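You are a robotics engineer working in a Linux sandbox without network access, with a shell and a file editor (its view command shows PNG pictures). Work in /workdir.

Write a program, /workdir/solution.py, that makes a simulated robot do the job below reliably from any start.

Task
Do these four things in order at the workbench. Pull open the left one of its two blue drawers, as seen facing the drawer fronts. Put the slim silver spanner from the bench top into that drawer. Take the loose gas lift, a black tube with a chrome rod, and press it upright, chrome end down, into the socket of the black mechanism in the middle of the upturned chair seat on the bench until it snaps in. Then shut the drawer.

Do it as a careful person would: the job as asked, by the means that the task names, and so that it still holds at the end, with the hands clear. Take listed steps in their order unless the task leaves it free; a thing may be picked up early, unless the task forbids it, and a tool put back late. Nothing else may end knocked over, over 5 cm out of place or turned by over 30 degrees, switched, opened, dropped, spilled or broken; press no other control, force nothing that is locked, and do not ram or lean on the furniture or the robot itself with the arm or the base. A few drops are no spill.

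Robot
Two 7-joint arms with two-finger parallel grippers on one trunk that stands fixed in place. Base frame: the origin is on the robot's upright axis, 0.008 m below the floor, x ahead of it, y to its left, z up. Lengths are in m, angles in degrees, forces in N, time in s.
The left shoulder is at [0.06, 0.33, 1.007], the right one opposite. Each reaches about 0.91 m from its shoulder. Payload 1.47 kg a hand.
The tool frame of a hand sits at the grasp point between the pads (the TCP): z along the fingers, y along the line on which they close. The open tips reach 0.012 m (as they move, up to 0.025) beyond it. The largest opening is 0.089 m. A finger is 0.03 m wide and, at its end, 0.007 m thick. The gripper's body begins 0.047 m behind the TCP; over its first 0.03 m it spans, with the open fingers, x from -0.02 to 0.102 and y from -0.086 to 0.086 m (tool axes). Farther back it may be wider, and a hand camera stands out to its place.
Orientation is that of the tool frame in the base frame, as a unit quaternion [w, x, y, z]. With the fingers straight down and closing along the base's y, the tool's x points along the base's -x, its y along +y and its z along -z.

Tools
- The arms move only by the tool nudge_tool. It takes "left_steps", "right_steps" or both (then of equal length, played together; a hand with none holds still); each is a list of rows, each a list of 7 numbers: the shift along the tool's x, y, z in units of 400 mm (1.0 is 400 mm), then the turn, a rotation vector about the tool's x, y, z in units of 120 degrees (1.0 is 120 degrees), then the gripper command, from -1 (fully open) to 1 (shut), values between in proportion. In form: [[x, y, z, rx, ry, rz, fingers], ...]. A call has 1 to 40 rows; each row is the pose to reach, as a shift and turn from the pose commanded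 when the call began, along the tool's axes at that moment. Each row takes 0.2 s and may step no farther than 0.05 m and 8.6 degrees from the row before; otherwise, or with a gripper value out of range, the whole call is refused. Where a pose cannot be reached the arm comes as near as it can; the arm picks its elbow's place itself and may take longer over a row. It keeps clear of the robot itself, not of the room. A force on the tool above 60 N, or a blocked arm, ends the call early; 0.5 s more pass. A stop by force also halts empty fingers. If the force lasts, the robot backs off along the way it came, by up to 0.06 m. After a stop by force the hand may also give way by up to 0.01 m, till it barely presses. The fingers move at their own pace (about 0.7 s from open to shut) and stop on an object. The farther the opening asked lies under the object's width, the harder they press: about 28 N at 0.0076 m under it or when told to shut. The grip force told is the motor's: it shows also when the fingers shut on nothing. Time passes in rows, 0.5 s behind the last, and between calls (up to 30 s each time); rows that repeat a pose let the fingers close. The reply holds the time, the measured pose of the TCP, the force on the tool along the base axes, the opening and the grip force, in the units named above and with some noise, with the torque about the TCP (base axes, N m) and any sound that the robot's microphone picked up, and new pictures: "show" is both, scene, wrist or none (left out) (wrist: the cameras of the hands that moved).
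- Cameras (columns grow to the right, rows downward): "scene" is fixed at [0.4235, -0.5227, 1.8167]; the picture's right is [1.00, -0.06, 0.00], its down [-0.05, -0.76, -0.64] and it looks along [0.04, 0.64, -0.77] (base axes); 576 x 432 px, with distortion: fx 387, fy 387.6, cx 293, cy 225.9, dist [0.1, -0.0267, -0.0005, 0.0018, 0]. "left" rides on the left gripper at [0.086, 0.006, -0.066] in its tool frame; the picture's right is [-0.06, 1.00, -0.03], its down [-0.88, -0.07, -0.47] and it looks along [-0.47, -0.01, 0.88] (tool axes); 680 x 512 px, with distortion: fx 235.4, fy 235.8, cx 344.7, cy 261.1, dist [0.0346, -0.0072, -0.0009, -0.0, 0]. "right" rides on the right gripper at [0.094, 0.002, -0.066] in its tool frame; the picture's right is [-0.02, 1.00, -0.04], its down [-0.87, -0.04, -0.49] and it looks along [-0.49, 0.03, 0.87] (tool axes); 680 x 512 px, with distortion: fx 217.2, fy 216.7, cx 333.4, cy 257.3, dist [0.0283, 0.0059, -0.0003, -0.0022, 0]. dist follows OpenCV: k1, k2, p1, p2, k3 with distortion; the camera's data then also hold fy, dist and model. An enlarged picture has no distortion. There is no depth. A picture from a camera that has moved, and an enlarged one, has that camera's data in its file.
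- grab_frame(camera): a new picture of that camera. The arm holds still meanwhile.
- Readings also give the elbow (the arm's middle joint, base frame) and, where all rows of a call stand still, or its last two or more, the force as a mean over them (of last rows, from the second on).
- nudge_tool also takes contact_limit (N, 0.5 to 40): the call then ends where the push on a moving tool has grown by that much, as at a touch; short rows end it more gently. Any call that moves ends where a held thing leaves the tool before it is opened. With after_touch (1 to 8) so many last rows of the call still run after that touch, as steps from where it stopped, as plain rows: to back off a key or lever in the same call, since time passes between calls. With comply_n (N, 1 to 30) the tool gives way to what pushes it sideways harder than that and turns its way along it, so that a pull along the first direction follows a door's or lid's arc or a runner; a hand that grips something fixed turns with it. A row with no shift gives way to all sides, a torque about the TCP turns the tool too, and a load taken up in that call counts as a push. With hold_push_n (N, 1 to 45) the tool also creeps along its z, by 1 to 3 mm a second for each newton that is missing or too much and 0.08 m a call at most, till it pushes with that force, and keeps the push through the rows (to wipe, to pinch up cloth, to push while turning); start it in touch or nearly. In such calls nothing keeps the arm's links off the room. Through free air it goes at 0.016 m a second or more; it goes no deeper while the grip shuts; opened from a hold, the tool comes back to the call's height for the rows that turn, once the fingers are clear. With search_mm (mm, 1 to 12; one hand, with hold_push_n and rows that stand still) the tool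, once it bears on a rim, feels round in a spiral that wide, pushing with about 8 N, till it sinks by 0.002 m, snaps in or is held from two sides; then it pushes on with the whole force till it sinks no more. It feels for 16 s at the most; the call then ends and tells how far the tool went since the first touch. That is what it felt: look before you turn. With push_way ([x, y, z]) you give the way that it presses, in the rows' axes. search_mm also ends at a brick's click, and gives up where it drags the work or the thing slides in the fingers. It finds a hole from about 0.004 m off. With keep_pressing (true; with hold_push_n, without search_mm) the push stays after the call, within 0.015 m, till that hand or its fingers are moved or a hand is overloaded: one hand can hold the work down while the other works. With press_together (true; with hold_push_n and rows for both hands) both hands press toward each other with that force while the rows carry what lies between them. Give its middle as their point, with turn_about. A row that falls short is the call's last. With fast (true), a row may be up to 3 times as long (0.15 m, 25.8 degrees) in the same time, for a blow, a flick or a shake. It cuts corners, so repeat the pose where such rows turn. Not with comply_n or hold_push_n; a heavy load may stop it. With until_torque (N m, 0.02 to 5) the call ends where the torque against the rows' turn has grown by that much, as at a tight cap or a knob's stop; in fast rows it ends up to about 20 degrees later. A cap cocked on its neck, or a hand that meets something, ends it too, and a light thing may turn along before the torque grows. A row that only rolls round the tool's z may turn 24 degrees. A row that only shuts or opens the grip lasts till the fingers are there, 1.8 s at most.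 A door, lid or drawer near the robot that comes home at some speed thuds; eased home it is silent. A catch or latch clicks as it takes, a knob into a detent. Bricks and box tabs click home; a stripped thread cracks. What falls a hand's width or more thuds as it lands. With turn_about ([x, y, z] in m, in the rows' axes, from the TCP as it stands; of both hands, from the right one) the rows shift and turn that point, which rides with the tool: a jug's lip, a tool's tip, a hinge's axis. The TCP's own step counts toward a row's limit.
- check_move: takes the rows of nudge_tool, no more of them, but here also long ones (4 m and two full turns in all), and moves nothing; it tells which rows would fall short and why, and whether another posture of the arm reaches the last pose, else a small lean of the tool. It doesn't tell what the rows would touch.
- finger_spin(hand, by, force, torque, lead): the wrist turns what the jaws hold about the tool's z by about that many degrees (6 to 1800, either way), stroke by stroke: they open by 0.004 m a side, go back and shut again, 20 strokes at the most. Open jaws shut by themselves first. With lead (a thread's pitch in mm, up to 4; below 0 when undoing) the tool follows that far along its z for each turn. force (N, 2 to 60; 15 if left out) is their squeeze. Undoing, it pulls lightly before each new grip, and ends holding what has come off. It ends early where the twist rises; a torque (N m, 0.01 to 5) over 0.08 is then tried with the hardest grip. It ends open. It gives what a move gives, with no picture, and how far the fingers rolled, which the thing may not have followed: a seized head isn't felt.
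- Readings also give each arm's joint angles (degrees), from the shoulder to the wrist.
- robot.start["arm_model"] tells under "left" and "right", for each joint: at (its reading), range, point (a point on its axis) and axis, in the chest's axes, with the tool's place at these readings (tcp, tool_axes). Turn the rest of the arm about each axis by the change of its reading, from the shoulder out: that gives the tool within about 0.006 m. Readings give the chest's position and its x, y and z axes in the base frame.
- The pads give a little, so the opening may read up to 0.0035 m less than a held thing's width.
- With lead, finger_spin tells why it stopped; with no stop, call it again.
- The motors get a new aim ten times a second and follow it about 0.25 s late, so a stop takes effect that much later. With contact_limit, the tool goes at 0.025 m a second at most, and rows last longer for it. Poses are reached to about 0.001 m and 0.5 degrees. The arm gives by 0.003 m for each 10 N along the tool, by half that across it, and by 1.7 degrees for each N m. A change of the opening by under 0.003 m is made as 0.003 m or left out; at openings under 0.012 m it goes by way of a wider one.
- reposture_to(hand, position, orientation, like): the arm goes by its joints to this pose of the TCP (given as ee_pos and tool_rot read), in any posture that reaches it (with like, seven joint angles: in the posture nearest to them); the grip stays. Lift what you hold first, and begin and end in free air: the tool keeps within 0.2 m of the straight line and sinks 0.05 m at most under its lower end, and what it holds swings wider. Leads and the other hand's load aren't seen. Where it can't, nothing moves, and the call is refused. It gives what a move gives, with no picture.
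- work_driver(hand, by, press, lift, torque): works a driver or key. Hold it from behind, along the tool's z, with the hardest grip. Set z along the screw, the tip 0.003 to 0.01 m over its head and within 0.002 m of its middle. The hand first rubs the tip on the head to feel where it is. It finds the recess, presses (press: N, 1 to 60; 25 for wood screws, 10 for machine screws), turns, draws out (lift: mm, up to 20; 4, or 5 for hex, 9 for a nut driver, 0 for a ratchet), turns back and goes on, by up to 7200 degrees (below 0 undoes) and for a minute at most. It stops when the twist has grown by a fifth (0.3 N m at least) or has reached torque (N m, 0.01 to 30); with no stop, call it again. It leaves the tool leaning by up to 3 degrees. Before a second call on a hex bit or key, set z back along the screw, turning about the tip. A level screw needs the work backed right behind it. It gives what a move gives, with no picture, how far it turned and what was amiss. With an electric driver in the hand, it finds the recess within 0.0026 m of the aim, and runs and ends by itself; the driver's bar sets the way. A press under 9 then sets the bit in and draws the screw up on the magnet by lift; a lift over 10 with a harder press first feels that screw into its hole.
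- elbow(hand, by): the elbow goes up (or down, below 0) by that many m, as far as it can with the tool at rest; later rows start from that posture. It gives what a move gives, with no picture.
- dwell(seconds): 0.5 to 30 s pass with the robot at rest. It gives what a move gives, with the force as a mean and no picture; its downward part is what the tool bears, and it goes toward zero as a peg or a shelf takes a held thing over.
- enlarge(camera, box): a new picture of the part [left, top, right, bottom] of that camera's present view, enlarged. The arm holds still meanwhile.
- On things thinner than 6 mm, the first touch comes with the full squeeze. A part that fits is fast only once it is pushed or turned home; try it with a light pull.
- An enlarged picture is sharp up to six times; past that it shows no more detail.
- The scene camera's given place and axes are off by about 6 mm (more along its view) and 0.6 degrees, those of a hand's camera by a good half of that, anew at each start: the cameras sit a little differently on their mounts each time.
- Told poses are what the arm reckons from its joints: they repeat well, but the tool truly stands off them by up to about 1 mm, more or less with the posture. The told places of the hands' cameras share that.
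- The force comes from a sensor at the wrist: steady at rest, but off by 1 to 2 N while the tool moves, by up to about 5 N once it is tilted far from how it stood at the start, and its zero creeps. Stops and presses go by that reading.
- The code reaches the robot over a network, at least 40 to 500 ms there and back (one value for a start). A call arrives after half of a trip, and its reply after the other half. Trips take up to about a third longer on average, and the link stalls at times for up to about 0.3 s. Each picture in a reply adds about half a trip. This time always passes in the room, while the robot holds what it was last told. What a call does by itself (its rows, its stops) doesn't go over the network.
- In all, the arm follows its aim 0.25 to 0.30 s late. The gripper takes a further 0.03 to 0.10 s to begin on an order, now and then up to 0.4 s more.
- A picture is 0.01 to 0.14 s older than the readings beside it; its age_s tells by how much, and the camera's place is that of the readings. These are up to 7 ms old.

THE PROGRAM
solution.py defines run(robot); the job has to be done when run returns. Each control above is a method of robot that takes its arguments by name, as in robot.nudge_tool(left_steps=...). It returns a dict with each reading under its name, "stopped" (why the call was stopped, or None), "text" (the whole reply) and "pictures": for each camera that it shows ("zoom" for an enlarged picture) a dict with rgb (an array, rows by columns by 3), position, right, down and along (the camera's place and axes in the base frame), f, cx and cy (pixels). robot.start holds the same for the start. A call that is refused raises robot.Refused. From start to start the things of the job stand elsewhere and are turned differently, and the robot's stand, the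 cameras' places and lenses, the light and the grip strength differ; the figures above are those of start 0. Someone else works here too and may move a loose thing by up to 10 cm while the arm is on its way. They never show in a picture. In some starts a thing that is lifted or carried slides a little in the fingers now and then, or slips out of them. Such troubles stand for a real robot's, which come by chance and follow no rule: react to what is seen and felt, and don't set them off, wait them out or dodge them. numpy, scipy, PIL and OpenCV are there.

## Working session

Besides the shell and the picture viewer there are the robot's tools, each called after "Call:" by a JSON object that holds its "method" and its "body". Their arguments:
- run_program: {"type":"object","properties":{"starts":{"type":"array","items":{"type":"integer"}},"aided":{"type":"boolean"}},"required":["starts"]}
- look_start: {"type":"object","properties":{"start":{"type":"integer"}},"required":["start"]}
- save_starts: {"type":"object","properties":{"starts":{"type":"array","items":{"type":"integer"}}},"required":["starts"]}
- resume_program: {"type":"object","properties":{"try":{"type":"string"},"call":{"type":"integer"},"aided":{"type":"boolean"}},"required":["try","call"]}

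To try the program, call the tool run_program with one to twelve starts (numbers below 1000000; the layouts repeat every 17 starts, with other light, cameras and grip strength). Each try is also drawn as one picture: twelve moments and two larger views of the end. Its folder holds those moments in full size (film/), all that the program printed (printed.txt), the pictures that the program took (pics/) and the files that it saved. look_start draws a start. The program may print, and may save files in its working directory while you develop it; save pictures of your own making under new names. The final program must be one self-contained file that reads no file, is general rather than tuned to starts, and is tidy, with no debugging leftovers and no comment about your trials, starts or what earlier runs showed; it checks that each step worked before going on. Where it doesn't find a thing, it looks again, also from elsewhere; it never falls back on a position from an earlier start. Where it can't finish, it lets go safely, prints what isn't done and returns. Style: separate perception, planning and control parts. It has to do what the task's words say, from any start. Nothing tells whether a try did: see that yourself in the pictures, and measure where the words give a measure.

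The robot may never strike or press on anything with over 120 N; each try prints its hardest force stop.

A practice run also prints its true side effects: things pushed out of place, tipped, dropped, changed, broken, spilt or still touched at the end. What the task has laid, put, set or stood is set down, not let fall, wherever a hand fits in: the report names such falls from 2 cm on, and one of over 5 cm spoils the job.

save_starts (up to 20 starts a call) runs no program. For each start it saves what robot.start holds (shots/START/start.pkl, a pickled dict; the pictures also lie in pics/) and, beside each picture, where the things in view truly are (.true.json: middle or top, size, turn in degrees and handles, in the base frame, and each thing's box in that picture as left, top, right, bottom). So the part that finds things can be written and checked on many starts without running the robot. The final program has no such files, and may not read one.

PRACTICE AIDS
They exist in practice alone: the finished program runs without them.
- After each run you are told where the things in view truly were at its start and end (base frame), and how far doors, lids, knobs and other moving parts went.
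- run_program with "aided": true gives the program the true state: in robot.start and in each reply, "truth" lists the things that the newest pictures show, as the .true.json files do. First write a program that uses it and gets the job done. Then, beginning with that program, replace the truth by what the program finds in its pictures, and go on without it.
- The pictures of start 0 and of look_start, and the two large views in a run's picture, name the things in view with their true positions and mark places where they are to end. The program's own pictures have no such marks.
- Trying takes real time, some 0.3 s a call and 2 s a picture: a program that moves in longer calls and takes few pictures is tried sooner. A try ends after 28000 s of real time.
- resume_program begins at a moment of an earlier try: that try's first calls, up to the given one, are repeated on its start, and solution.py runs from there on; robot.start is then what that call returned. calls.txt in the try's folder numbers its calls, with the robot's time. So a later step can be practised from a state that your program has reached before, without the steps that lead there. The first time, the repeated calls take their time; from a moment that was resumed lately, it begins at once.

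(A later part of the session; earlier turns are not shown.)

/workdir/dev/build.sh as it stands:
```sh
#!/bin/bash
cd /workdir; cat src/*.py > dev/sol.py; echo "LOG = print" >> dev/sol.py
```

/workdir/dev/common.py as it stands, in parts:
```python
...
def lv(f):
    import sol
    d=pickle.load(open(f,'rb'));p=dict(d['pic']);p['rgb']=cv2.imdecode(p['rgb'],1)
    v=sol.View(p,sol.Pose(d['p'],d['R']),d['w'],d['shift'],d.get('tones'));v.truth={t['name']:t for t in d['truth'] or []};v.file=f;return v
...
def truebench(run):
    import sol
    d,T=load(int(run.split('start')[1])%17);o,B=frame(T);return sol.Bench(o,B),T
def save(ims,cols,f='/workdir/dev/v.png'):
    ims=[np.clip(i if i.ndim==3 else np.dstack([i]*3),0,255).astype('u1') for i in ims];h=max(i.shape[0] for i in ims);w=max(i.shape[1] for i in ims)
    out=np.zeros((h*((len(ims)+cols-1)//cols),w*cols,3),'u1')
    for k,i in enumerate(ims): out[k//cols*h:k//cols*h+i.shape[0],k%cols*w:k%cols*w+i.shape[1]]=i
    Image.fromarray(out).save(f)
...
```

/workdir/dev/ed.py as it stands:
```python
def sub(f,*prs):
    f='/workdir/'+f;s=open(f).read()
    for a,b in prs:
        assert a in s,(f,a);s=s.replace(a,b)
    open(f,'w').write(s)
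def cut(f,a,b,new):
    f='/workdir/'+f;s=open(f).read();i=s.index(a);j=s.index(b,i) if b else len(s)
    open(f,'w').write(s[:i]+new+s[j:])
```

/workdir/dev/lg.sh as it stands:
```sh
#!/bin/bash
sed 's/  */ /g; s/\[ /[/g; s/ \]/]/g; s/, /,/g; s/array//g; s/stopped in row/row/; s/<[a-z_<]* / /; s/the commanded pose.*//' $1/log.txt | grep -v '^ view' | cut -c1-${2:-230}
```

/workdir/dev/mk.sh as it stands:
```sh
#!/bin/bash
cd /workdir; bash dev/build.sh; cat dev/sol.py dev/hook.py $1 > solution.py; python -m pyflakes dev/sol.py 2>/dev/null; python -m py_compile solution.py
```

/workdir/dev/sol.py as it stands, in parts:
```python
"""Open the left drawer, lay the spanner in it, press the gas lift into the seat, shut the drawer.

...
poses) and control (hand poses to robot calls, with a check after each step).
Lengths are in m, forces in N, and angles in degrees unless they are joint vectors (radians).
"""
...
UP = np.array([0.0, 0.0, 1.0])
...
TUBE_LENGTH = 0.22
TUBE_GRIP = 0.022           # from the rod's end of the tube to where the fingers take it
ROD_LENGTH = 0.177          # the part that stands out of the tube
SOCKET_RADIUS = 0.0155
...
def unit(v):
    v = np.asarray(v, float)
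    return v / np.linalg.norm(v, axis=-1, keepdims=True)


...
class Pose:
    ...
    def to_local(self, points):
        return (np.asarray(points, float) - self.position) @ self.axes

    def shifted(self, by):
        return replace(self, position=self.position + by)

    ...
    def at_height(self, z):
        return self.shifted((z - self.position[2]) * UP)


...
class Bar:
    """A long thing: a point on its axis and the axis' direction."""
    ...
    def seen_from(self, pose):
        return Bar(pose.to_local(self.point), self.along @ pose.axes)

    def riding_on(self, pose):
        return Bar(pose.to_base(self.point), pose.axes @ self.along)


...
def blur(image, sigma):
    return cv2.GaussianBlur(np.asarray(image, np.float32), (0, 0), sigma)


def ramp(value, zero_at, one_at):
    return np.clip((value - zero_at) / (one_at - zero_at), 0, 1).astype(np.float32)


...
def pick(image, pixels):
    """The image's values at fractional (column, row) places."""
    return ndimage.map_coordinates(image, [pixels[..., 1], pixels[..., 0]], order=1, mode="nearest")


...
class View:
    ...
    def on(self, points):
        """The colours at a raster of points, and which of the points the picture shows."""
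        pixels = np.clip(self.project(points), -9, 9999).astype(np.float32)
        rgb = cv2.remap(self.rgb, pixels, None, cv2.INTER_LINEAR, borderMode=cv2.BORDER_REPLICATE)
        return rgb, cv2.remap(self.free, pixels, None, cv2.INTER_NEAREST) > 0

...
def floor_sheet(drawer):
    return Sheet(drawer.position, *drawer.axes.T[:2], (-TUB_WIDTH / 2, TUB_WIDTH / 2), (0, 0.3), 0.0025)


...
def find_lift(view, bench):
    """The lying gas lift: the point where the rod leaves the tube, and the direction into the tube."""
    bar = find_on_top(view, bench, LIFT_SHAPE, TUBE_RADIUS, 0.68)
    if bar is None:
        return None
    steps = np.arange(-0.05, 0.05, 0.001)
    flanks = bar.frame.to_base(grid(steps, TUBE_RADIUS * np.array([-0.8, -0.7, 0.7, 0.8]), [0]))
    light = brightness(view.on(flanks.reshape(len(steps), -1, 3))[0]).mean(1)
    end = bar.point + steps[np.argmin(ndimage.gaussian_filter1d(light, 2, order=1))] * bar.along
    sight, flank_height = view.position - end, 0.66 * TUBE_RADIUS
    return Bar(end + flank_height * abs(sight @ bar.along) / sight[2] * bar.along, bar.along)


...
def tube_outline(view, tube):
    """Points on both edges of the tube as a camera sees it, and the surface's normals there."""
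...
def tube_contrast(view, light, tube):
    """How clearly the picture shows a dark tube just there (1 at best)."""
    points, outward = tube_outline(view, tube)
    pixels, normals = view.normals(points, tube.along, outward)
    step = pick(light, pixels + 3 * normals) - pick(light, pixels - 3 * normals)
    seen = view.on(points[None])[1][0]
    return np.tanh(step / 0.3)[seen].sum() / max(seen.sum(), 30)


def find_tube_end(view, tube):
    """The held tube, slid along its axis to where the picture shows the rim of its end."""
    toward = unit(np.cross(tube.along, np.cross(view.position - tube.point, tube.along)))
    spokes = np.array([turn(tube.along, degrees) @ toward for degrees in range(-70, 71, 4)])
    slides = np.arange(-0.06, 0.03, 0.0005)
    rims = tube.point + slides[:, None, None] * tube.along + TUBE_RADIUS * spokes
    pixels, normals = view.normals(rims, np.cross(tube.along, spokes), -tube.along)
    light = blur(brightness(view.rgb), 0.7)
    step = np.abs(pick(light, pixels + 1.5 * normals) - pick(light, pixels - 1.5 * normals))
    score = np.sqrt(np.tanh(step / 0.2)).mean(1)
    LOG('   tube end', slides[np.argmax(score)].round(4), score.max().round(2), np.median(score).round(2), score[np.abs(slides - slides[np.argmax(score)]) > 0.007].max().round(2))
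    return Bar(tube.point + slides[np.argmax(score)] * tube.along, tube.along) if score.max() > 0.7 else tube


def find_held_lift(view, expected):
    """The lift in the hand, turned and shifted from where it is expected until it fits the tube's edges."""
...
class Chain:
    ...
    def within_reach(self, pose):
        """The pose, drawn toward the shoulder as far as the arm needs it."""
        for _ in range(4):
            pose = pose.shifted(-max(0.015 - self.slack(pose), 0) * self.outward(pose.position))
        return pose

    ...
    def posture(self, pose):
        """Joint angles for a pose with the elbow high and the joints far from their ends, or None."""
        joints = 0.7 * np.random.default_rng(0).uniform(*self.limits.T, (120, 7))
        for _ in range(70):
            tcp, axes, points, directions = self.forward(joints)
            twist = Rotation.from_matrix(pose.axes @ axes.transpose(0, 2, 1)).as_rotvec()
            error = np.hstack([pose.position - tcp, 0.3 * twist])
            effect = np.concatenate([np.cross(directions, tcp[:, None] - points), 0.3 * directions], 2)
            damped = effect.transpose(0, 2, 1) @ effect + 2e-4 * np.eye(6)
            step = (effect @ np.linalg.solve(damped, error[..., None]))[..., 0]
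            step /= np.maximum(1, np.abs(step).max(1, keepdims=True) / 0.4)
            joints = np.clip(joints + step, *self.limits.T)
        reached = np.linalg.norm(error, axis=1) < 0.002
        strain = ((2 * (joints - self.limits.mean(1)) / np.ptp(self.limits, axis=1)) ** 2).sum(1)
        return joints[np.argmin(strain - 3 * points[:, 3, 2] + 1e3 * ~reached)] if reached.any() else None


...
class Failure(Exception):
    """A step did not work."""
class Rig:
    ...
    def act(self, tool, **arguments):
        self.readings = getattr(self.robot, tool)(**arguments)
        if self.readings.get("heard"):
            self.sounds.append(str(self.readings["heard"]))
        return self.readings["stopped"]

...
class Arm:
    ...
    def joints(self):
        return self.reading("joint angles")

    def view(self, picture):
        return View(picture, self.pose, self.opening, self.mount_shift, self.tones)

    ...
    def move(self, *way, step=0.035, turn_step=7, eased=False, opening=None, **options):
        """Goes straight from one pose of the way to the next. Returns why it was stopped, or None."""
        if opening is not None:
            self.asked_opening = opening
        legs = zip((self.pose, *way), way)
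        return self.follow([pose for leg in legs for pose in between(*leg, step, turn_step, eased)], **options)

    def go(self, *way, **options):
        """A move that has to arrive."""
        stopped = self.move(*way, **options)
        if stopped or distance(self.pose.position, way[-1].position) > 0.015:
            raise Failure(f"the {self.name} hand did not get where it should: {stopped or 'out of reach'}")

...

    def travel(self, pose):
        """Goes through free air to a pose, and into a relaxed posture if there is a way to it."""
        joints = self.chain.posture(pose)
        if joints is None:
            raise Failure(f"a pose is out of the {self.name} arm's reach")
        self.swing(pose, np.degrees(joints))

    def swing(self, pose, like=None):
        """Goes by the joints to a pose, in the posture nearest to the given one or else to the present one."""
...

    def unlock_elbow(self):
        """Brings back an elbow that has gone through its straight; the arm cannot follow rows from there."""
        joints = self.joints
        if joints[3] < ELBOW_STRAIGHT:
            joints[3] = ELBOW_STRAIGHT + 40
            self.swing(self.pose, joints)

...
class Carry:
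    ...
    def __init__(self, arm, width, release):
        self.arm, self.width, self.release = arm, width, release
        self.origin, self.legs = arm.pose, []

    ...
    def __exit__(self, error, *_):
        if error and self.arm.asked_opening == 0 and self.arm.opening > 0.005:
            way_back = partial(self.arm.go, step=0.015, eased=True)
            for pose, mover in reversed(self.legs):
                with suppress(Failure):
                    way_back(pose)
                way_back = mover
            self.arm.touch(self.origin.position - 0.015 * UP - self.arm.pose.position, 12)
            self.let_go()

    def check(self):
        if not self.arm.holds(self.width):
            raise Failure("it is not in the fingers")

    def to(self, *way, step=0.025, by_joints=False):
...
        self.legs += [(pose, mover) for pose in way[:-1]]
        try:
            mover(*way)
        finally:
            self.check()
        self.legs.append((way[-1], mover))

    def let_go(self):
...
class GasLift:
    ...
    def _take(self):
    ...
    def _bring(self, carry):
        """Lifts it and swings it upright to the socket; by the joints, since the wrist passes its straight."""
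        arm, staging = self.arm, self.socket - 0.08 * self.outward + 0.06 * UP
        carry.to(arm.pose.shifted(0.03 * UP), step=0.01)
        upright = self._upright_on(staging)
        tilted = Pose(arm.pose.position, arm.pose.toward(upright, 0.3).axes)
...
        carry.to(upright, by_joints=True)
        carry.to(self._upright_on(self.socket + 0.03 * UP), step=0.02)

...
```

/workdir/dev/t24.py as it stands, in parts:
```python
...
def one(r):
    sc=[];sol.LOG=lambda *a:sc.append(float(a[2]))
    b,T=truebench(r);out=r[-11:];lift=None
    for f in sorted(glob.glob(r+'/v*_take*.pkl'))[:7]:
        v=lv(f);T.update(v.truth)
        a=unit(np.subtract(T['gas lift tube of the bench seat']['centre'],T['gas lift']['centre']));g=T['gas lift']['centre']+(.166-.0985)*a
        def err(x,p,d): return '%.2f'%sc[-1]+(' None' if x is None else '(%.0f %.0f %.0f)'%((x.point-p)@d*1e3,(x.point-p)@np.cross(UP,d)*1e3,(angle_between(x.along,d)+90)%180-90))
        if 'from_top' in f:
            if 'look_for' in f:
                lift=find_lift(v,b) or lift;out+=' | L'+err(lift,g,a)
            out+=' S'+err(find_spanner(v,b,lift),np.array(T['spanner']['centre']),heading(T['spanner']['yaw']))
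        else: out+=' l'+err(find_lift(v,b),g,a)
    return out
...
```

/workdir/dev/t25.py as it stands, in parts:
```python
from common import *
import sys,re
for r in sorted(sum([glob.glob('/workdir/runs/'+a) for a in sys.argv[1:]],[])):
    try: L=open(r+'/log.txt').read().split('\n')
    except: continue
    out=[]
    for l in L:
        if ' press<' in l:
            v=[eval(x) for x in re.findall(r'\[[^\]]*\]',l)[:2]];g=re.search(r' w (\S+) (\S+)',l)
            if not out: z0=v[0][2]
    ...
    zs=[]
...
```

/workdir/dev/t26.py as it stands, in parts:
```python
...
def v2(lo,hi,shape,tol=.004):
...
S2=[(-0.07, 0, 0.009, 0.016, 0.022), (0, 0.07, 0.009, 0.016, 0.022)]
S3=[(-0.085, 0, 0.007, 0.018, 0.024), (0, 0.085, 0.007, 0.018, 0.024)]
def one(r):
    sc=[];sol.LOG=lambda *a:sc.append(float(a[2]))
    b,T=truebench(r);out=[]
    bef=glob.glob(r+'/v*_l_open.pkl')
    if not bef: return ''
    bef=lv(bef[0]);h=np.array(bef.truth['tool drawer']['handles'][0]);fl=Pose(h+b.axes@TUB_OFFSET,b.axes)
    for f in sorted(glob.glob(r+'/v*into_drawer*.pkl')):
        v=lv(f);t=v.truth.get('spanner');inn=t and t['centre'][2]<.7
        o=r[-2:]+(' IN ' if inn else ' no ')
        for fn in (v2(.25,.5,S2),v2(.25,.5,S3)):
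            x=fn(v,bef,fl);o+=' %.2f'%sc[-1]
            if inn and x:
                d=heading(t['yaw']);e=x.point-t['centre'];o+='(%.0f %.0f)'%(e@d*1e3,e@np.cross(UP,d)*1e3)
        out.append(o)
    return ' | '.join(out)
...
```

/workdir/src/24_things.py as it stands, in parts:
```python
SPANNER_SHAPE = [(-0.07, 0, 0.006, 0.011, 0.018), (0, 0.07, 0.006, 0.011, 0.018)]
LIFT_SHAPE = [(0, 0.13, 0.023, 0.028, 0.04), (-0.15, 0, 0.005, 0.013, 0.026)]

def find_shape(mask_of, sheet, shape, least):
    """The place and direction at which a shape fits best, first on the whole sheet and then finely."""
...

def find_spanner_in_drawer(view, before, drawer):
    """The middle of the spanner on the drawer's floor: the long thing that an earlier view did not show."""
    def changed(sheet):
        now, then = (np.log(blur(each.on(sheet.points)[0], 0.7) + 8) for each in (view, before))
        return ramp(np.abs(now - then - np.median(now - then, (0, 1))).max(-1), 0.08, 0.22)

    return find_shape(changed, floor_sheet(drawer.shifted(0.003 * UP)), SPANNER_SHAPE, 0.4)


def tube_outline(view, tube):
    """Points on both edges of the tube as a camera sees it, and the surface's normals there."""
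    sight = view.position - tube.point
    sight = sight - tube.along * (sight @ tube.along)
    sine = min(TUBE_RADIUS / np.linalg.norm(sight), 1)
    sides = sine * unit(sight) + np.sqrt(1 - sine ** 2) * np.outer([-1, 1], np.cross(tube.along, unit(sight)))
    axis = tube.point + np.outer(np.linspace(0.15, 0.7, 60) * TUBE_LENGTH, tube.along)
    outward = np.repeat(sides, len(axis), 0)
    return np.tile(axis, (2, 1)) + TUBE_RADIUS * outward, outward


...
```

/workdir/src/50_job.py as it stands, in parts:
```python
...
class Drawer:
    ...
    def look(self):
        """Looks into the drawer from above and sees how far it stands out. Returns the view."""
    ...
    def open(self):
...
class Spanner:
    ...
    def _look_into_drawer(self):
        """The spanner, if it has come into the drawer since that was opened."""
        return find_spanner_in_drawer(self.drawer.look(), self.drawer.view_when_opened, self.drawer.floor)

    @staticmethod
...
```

```bash
cd /workdir/dev && python - <<'E'
from ed import *
cut('src/24_things.py','def find_spanner_in_drawer','def tube_outline','''def find_spanner_in_drawer(view, before, bench, drawer):
    """The middle of the spanner on the drawer's floor: the long thing that an earlier view did not show."""
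    def changed(sheet):
        now, then = (np.log(blur(each.on(sheet.points)[0], 0.001 / sheet.cell) + 8) for each in (view, before))
        now -= blur(now - then, 0.025 / sheet.cell)
        window = np.ones((round(0.004 / sheet.cell) | 1,) * 2)
        change = np.maximum(now - cv2.dilate(then, window), cv2.erode(then, window) - now).max(-1)
        change *= bench.to_local(sheet.points)[..., 1] < 0.035      # the top hides the rest
        return ramp(cv2.dilate(change, window) / max(np.percentile(change, 99.5), 0.2), 0.25, 0.5)

    return find_shape(changed, floor_sheet(drawer.shifted(0.003 * UP)), SPANNER_WITH_SHADOW, 0.45)


''')
sub('src/24_things.py',('LIFT_SHAPE = [','SPANNER_WITH_SHADOW = [(-0.085, 0, 0.007, 0.018, 0.024), (0, 0.085, 0.007, 0.018, 0.024)]\nLIFT_SHAPE = ['))
sub('src/50_job.py',('''        return find_spanner_in_drawer(self.drawer.look(), self.drawer.view_when_opened, self.drawer.floor)
''','''        drawer = self.drawer
        return find_spanner_in_drawer(drawer.look(), drawer.view_when_opened, drawer.bench, drawer.floor)
'''))
s=open('t26.py').read()
s=s.replace("(v2(.25,.5,S2),v2(.25,.5,S3))","[lambda v,bef,fl:find_spanner_in_drawer(v,bef,b.shifted(.017*b.inward),fl)]")
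open('t26.py','w').write(s)
E
bash build.sh; OMP_NUM_THREADS=1 python t26.py '01[78]_*' '020*' | sed 's/([^)]*)//g' | tr '\n' ';'; echo; python t25.py '020*' | cut -c1-70; cd ..; grep -h 'EST depth' runs/020*/log.txt | sed 's/\(0\.[0-9]\{4\}\)[0-9]*/\1/'; grep -h 'shape 0.62' runs/020*/log.txt | awk '{printf "%s ", $3}'; echo; grep -h 'shape 0.68' runs/020*/log.txt | awk '{printf "%s ", $3}'; echo; grep -h 'handle score' runs/020*/log.txt | awk '{printf "%s ", $3}'; grep -c 'held None' runs/020*/log.txt | tr '\n' ' ' | sed 's/runs.020_start//g; s/.log.txt//g'; grep -c REFUSED runs/020*/log.txt | tr '\n' ' ' | sed 's/runs.020_start//g; s/.log.txt//g'
```

```text
37 no  0.01 | 37 IN  0.93 | 37 IN  0.91;41 no  0.00 | 41 IN  1.00;43 no  0.02 | 43 no  0.04 | 43 IN  0.96;46 no  0.01 | 46 no  0.02 | 46 IN  0.98;48 no  0.07 | 48 IN  0.87;50 no  0.02 | 50 no  0.06 | 50 no  0.06 | 50 no  0.11;46 IN  0.96;48 no  0.21 | 48 IN  0.94;50 IN  0.97;53 IN  0.93;59 no  0.09 | 59 IN  0.95;61 IN  0.99;52 IN  0.78;55 IN  0.93;57 IN  0.95;62 IN  0.95 | 62 IN  0.90 | 62 IN  0.97;64 IN  0.94;66 IN  0.94;70 IN  0.92;71 IN  0.86;80 no  0.05 | 80 IN  0.97;82 IN  0.97;
020_start52 21 0.0/11N -0.9/23N* -0.9/-0N [1.146, 1.091]
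020_start55 24 0.0/10N -1.5/-5N*B -1.5/-0N [1.135, 1.079]
020_start57 28 0.0/11N -1.5/23N* -1.5/-0N [1.135, 1.077]
020_start62 24 0.0/10N -1.2/23N* -1.2/0N [1.139, 1.082]
020_start64 28 0.0/11N -1.6/23N* -1.6/0N [1.139, 1.084]
020_start66 26 0.0/10N -1.2/23N* -0.2/1N [1.134, 1.078]
020_start70 28 0.0/11N -1.2/23N* -1.1/0N [1.137, 1.081]
020_start71 28 0.0/11N -1.2/24N* -1.2/1N [1.158, 1.091]
020_start80 28 0.0/10N -2.4/23N* -2.4/-0N [1.137, 1.081]
020_start82 26 0.0/11N -1.5/23N* -1.5/0N [1.129, 1.075]
EST depth 0.0369 [-0.0003 -0.0002 -0.0369]
EST depth 0.0368 [-0.0006 -0.0002 -0.0368]
EST depth 0.0384 [-0.0006  0.0002 -0.0385]
EST depth 0.0385 [-0.0009 -0.0009 -0.0386]
EST depth 0.0347 [-0.     -0.0004 -0.0348]
EST depth 0.0388 [ 0.0008  0.0001 -0.0389]
EST depth 0.0368 [-0.0017  0.0001 -0.0369]
EST depth 0.0474 [-0.0013 -0.0005 -0.0475]
EST depth 0.0399 [-0.0013 -0.0001 -0.04  ]
EST depth 0.0363 [-0.0008 -0.0005 -0.0364]
0.96 0.96 1.0 1.0 0.95 0.97 1.0 0.98 0.99 0.99 0.98 0.99 0.96 0.91 0.96 0.98 0.99 1.0 0.96 0.96 0.97 0.96 
0.92 0.97 0.97 0.99 0.96 1.0 0.98 0.99 0.99 0.99 0.99 0.99 0.98 0.94 0.97 0.95 0.97 0.99 0.98 0.99 0.99 0.98 0.97 0.98 0.96 0.95 0.97 0.97 0.97 0.99 0.99 0.98 0.92 0.97 0.97 
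0.91 0.86 0.91 0.72 0.87 0.73 0.92 0.76 0.92 0.83 0.95 0.84 0.85 0.78 0.91 0.8 0.92 0.75 0.95 0.81 52:0 55:0 57:0 62:0 64:0 66:0 70:0 71:0 80:0 82:0 52:2 55:1 57:2 62:1 64:1 66:0 70:2 71:2 80:2 82:2 
```

```bash
cd /workdir && for r in runs/020*; do echo -n "${r: -2} "; bash dev/lg.sh $r | grep -vE '^ ' | tac | sed -n '/EST depth/,/grip l/p' | tac | sed -n '3,$p' | sed 's/^REFUSED.*/X/; s/^\([0-9.]*\) .* l \(...\) .* q /\1 \2/; s/row.*//' | grep -v EST | head -n -3 | tr '\n' ' '; echo; done;  bash dev/lg.sh runs/020_start71 | grep -E 'EST sock|tube end|held'; grep -h 'REFUSED' runs/020*/log.txt | sort | uniq -c
```

```text
52 166.3 nud[0,19,-3,72,-1,61,-19]  X X 170.4 nud[-44,25,25,86,23,-21,-32]  173.8 nud[-31,44,9,58,27,-14,-33]  
55 170.9 nud[4,19,4,75,-8,59,-9]  X 175.7 rep[2,28,-33,68,138,3,-123]  178.3 nud[-12,50,-19,42,101,-2,-86]  
57 147.9 nud[6,6,3,92,-3,53,-24]  X X 153.8 nud[-39,30,32,79,34,-22,-48]  156.8 nud[-20,51,5,46,40,-10,-43]  
62 187.4 nud[-4,-8,2,108,1,52,-33]  X 191.4 rep[2,29,-57,86,-43,-28,64]  194.4 nud[-22,43,-32,59,-52,-19,72]  
64 132.9 nud[0,3,3,96,-3,53,-23]  X 137.4 rep[2,23,-36,73,143,3,-129]  140.1 nud[-11,43,-24,50,122,0,-105]  
66 129.7 nud[-2,0,-1,100,-1,52,-27]  133.5 rep[9,31,-72,91,-45,-32,73]  136.8 nud[-11,44,-56,68,-43,-28,78]  
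70 150.7 nud[6,10,2,87,-2,54,-24]  X X 156.7 nud[-41,32,36,77,37,-23,-54]  160.1 nud[-19,52,3,44,44,-8,-46]  
71 153.0 nud[14,14,0,80,-3,58,-19]  X X 159.1 nud[-28,27,19,81,27,-19,-34]  162.3 nud[-16,49,2,49,29,-8,-30]  
80 175.4 nud[14,20,3,74,-5,59,-17]  X X 179.7 nud[-22,28,14,82,16,-20,-21]  182.9 nud[-14,50,3,50,18,-10,-20]  
82 161.5 nud[11,18,2,78,-6,57,-14]  X X 167.7 nud[-32,25,18,88,13,-24,-20]  170.7 nud[-22,45,7,60,17,-16,-22]  
EST socket [0.8656 0.5984 1.0304]
 tube end 0.009 0.65 0.3 0.57
 held Bar(point=([-0.0218,-0.0004,-0.0017]),along=([1. ,0.0087,0.0005]))
 tube end 0.0095 0.6 0.41 0.54
 held Bar(point=([-0.0218,0.0007,-0.0007]),along=([1. ,0.0071,-0.0005]))
 tube end 0.0095 0.68 0.36 0.56
 held Bar(point=([-0.0218,0. ,-0.0008]),along=([1. ,0.0085,-0.0002]))
 tube end 0.01 0.65 0.41 0.56
 held Bar(point=([-0.0218,0.0008,-0.0009]),along=([1. ,0.0087,0.0003]))
 tube end 0.01 0.6 0.36 0.59
 held Bar(point=([-0.0218,0.0002,-0.0007]),along=([1. ,0.0043,0.0062]))
     15 REFUSED swing<to<_bring reposture_to it found no way there; nothing moved
```

```bash
cd /workdir && for r in runs/01[56]*; do echo -n "${r: -2} "; bash dev/lg.sh $r 300 | grep -vE '^ ' | grep -E 'w 0.04[89]|w 0.05|left the tool' | sed -n '3,6p' | sed 's/^\([0-9.]*\) .* l \(...\) .* q /\1 \2/; s/(left hand)//' | tr '\n' ' ' | cut -c1-260; echo; done; cd dev; cat > t21.py <<'E'
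from common import *
import sol,sys
from sol import *
r='/workdir/runs/020_start71'
fs=sorted(glob.glob(r+'/v*upright*.pkl'))
save([cv2.resize(255*(lv(f).rgb[330:,220:450]/255)**.6,None,fx=2,fy=2) for f in fs[:3]],3)
E
python t21.py
```

```text
t0 145.3 nud[6,37,10,67,-6,76,-36] {'hardest press of base,trunk or arm so far': '46 N'} 152.3 nud[-61,8,82,118,16,-31,-22] {'hardest press of base,trunk or arm so far': '46 N'} 157.8 nud[-71,14,64,110,21,-30,-30] {'hardest press of base,trunk or arm so far': '46

11 156.9 nud[-4,15,3,102,0,63,-50]  163.5 nud[78,-32,-52,132,43,-44,-63]  168.2 nud[82,-32,-86,112,36,-42,-63]  171.8 nud[119,-40,-118,77,44,-31,-77]  

t2 147.6 nud[5,33,3,75,-2,72,-42]  153.8 nud[0,-3,8,101,173,7,-173]  159.1 nud[40,19,-69,90,150,9,-132]  162.4 nud[5,45,-44,54,116,6,-86]  

t5 150.0 nud[-3,30,4,81,-2,70,-38]  156.2 nud[-20,-7,19,105,174,9,-171]  160.9 nud[-121,-18,83,101,153,12,-136]  164.3 nud[-166,-39,116,73,133,14,-99]  

34 163.2 nud[11,36,2,68,-1,76,-39]  170.5 nud[-63,8,84,118,17,-31,-23]  176.4 nud[-71,15,66,110,24,-30,-34]  179.8 nud[-31,34,31,71,42,-20,-56]  

37 150.7 nud[12,42,2,58,-1,80,-37]  153.6 nud[9,20,4,87,6,52,-34] row 8 : the held thing left the tool;  TROUBLE the left hand did not get where it should: row 8 : the held thing left the tool;  175.0 nud[11,52,5,70,-5,59,-30]  

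38 157.1 nud[4,38,1,68,0,74,-38]  163.5 nud[8,1,-2,96,175,6,-176]  169.2 nud[-127,-19,95,96,150,11,-132]  172.7 nud[-167,-43,121,65,128,12,-93]  

40 151.9 nud[4,31,6,78,-3,71,-41]  158.8 nud[-7,-6,15,103,176,7,-175]  164.2 nud[-136,-18,108,92,150,10,-134]  167.3 nud[-166,-46,122,61,125,11,-87]  

41 57.1 nud[24,60,-6,67,-55,49,-167] row 4 : the force on the tool passed its limit at 81 N (the readings are from after the stop); the commanded  58.8 nud[23,58,-6,71,-57,43,-164] row 5 : the force on the tool passed its limit at 87 N (the readings are from afte

45 150.8 nud[-4,15,3,101,-1,64,-50]  157.2 nud[69,-28,-46,132,44,-39,-58]  161.8 nud[79,-22,-89,113,35,-36,-54]  164.3 nud[124,-35,-128,77,47,-27,-72]  

46 
48 194.5 nud[8,53,5,72,-5,56,-30]  196.5 nud[8,50,5,70,-4,60,-30]  198.7 nud[8,44,6,57,-4,78,-31]  204.9 nud[21,4,-9,94,174,7,-174]  
```

View /workdir/dev/v.png

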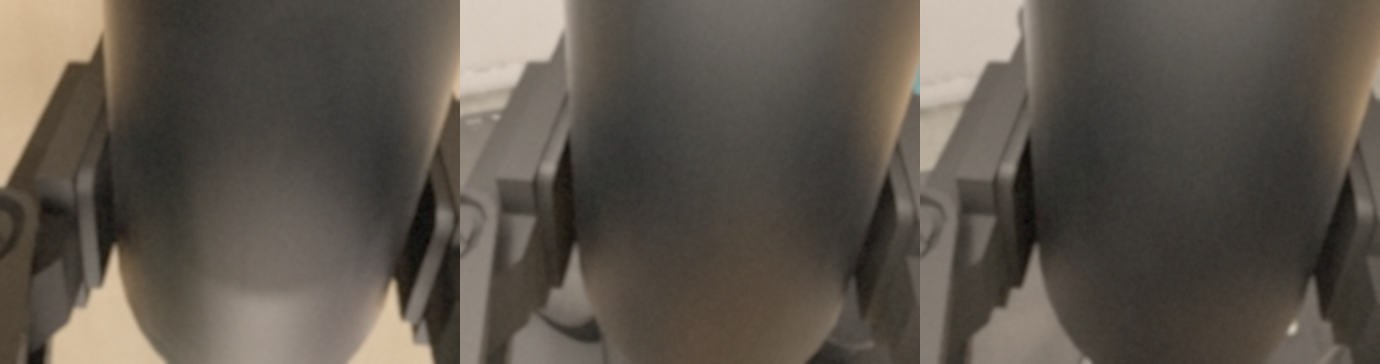

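```bash
cd /workdir/dev && python - <<'E'
from ed import *
sub('src/24_things.py',
('''    score = np.sqrt(np.tanh(step / 0.2)).mean(1)
''','''    shown = (pixels < view.size - 3).all(-1)
    score = (np.sqrt(np.tanh(step / 0.2)) * shown).sum(1) / np.maximum(shown.sum(1), len(spokes) / 2)
'''),
('''    return Bar(end + flank_height * abs(sight @ bar.along) / sight[2] * bar.along, bar.along)
''','''    return Bar(end + flank_height * abs(sight @ bar.along) / sight[2] * bar.along, bar.along)
'''))
sub('src/50_job.py',
('''        self.origin, self.legs = arm.pose, []''','''        self.origin, self.way = arm.pose, []'''),
('''            way_back = partial(self.arm.go, step=0.015, eased=True)
            for pose, mover in reversed(self.legs):
                with suppress(Failure):
                    way_back(pose)
                way_back = mover
''','''            for pose in reversed(self.way):
                self.arm.move(pose, step=0.02, eased=True)
'''),
('''    def to(self, *way, step=0.025, by_joints=False):
        mover = self.arm.swing if by_joints else partial(self.arm.go, step=step, turn_step=8, eased=True)
        self.legs += [(pose, mover) for pose in way[:-1]]
        try:
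            mover(*way)
        finally:
            self.check()
        self.legs.append((way[-1], mover))
''','''    def to(self, *way, step):
        self.way += way[:-1]
        try:
            self.arm.go(*way, step=step, turn_step=8, eased=True)
        finally:
            self.check()
        self.way.append(way[-1])
'''),
('''        """Lifts it and swings it upright to the socket; by the joints, since the wrist passes its straight."""
''','''        """Lifts it higher than the seat, and turns it upright on the way to the socket."""
'''),
('''        carry.to(arm.chain.within_reach(tilted.at_height(self.socket[2] + 0.12)), step=0.035)
        carry.to(upright, by_joints=True)
''','''        carry.to(arm.chain.within_reach(tilted.at_height(self.socket[2] + 0.12)), step=0.035)
        carry.to(upright, step=0.035)
'''))
cut('src/40_arm.py','    def travel(','    def unlock','''    def travel(self, pose, joints=None):
        """Goes through free air to a pose, and into the given or a relaxed posture if there is a way to it."""
        if joints is None and (joints := self.chain.posture(pose)) is None:
            raise Failure(f"a pose is out of the {self.name} arm's reach")
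        goal = dict(hand=self.name, position=pose.position.tolist(),
                    orientation=np.roll(Rotation.from_matrix(pose.axes).as_quat(), 1).tolist())
        for wish in (dict(like=joints.tolist()), {}):
            with suppress(self.rig.robot.Refused):
                if stopped := self.rig.act("reposture_to", **goal, **wish):
                    raise Failure(f"the {self.name} arm was stopped on its way: {stopped}")
                return
        self.go(pose, eased=True)

''')
sub('src/40_arm.py',('self.swing(self.pose, joints)','self.travel(self.pose, joints)'))
sub('src/30_plan.py',('''        return joints[np.argmin(strain - 3 * points[:, 3, 2] + 1e3 * ~reached)] if reached.any() else None
''','''        best = np.argmin(strain - 3 * points[:, 3, 2] + 1e3 * ~reached)
        return np.degrees(joints[best]) if reached[best] else None
'''))
sub('src/10_head.py',('and angles in degrees unless they are joint vectors (radians).','and angles in degrees (inside Chain, radians).'))
E
bash build.sh; grep -h -m1 'tube end' ../runs/0{17,18,20}*/log.txt | awk '{printf "%s ", $3}'; cat > t27.py <<'E'
from common import *
import sol,sys
from sol import *
sol.LOG=lambda *a:None
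for r in sorted(glob.glob('/workdir/runs/020*')):
    f=sorted(glob.glob(r+'/v*close_in-_take.pkl'))[0];v=lv(f);b,T=truebench(r);T.update(v.truth)
    a=unit(np.subtract(T['gas lift tube of the bench seat']['centre'],T['gas lift']['centre']));tip=T['gas lift']['centre']-.0985*a
    x=find_lift(v,b);o=r[-2:]+' lying %.1f held'%((x.point-tip)@a*1e3)
    for f in sorted(glob.glob(r+'/v*upright*.pkl'))[:4]:
        v=lv(f);T=v.truth
        if 'gas lift' not in T or 'gas lift tube of the bench seat' not in T: continue
        a=unit(np.subtract(T['gas lift tube of the bench seat']['centre'],T['gas lift']['centre']));tip=T['gas lift']['centre']-.0985*a
        x=find_held_lift(v,Bar(tip+.16*a,a));o+=' %.1f'%((x.point-tip)@a*1e3)
    print(o)
E
OMP_NUM_THREADS=1 python t27.py
```

```text
0.0015 0.004 0.0005 0.006 0.007 0.006 0.008 0.0085 0.006 0.004 0.0055 0.0055 0.0085 0.008 0.0065 0.0065 0.0045 0.003 0.009 0.0075 0.007 52 lying 172.2 held 176.5 176.5 176.0 176.0
55 lying 170.1 held 176.0 176.0 175.5 176.5
57 lying 171.4 held 175.5 175.5 176.0 176.0
62 lying 171.9 held 175.5 176.0 177.0 177.0Traceback (most recent call last):
  File "/workdir/dev/t27.py", line 13, in <module>
    x=find_held_lift(v,Bar(tip+.16*a,a));o+=' %.1f'%((x.point-tip)@a*1e3)
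                                                      ^^^^^^^
AttributeError: 'NoneType' object has no attribute 'point'
```

```bash
cd /workdir/dev && sed -i "s/o+=' %.1f'%((x.point-tip)@a\*1e3)/o+=' %.1f'%((x.point-tip)@a*1e3) if x else ' None:'+os.path.basename(f)[:4]/" t27.py && OMP_NUM_THREADS=1 python t27.py
```

```text
52 lying 172.2 held 176.5 176.5 176.0 176.0
55 lying 170.1 held 176.0 176.0 175.5 176.5
57 lying 171.4 held 175.5 175.5 176.0 176.0
62 lying 171.9 held 175.5 176.0 177.0 177.0
64 lying 171.2 held 176.0 175.5 None:v021 176.0
66 lying 172.2 held 175.0 176.5 176.0 175.5
70 lying 171.7 held 177.5 175.0 176.0 176.5
71 lying 171.1 held 176.5 176.5 176.5 177.0
80 lying 172.7 held 176.0 174.5 175.0 174.0
82 lying 172.3 held 176.0 174.5 176.0 176.0
```

```bash
cd /workdir/dev && cat > t21.py <<'E'
from common import *
import sol,sys
from sol import *
v=lv(glob.glob('/workdir/runs/020_start64/v021*.pkl')[0]);T=v.truth
a=unit(np.subtract(T['gas lift tube of the bench seat']['centre'],T['gas lift']['centre']));tip=T['gas lift']['centre']-.0985*a
bf=sol.best_fit
def b2(m,g,s,l):
    r=bf(m,g,s,l);print(g,r,len(m(r)),np.median(np.abs(m(r))));return r
sol.best_fit=b2
tc=sol.tube_contrast;L=[]
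def t2(v,l,t):
    s=tc(v,l,t);x=t.seen_from(v.hand);L.append((s,x.point[2],x.along[2],v.on(tube_outline(v,t)[0][None])[1].sum()));return s
sol.tube_contrast=t2
print(find_held_lift(v,Bar(tip+.16*a,a)),v.hand.to_local(v.position),Bar(tip+.16*a,a).seen_from(v.hand));L=np.array(sorted(L)[::-1]);print(L[:3],L[np.abs(L[:,2])<.05][:2])
E
OMP_NUM_THREADS=1 python t21.py
```

```text
None [ 0.0925 -0.0052 -0.0662] Bar(point=array([-0.0303, -0.001 ,  0.003 ]), along=array([ 1.    , -0.0006,  0.0016]))
[[ 0.5548  0.011   0.0016 77.    ]
 [ 0.5519  0.006   0.0415 75.    ]
 [ 0.5512  0.008   0.0216 75.    ]] [[ 0.5548  0.011   0.0016 77.    ]
 [ 0.5519  0.006   0.0415 75.    ]]
```

```bash
cd /workdir/dev && python - <<'E'
from ed import *
sub('src/24_things.py',
('step = pick(light, pixels + 3 * normals) - pick(light, pixels - 3 * normals)','step = pick(light, pixels + 8 * normals) - pick(light, pixels - 8 * normals)'),
('''    return Bar(end + flank_height * abs(sight @ bar.along) / sight[2] * bar.along, bar.along)
''','''    return Bar(end + (TUBE_BEVEL + flank_height * abs(sight @ bar.along) / sight[2]) * bar.along, bar.along)
'''))
sub('src/10_head.py',('TUBE_GRIP = 0.022 ','TUBE_BEVEL = 0.005\nTUBE_GRIP = 0.017 '),('ROD_LENGTH = 0.177 ','ROD_LENGTH = 0.176 '))
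E
bash build.sh; cat > t28.py <<'E'
from common import *
import sol,sys
from sol import *
from multiprocessing import Pool
sol.LOG=lambda *a:None
def one(r):
    rng=np.random.default_rng(1);out=[]
    for f in sorted(glob.glob(r+'/v*upright*.pkl'))[:6]:
        v=lv(f);T=v.truth
        if 'gas lift' not in T or 'gas lift tube of the bench seat' not in T: continue
        a=unit(np.subtract(T['gas lift tube of the bench seat']['centre'],T['gas lift']['centre']));tip=T['gas lift']['centre']-.0985*a
        t=Bar(tip+.176*a,a).seen_from(v.hand)
        for k in range(2):
            e=Bar(t.point+rng.uniform(-1,1,3)*[.02,.0015,.008],unit(t.along+rng.uniform(-1,1,3)*[0,.01,.15]))
            x=find_held_lift(v,e.riding_on(v.hand))
            if x is None: print('None',r[-12:],os.path.basename(f)[:4]);continue
            d=(x.point-.176*x.along-tip)@v.hand.axes*1e3;out.append(d)
            if np.abs(d).max()>4: print(r[-12:],os.path.basename(f)[:4],d.round(1))
    return out
rs=sorted(sum([glob.glob('/workdir/runs/'+a) for a in sys.argv[1:]],[]))
with Pool(2) as p: E=np.array(sum(p.map(one,rs),[]))
print(len(E),E.mean(0),E.std(0),np.abs(E).max(0))
E
OMP_NUM_THREADS=1 python t28.py '01[78]_*' '020*'
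```

```text
/017_start46 v024 [ 4.7 -1.9 -4.4]
/017_start46 v024 [ 5.  -1.9 -4.6]
/017_start41 v021 [ 13.   -5.6 -16.4]
None /020_start64 v021
223 [ 0.2636 -0.2288  0.0943] [1.2883 1.0017 1.6737] [12.9981  5.6069 16.4487]
```

```bash
cd /workdir && bash dev/mk.sh
```

```text
(no output)
```

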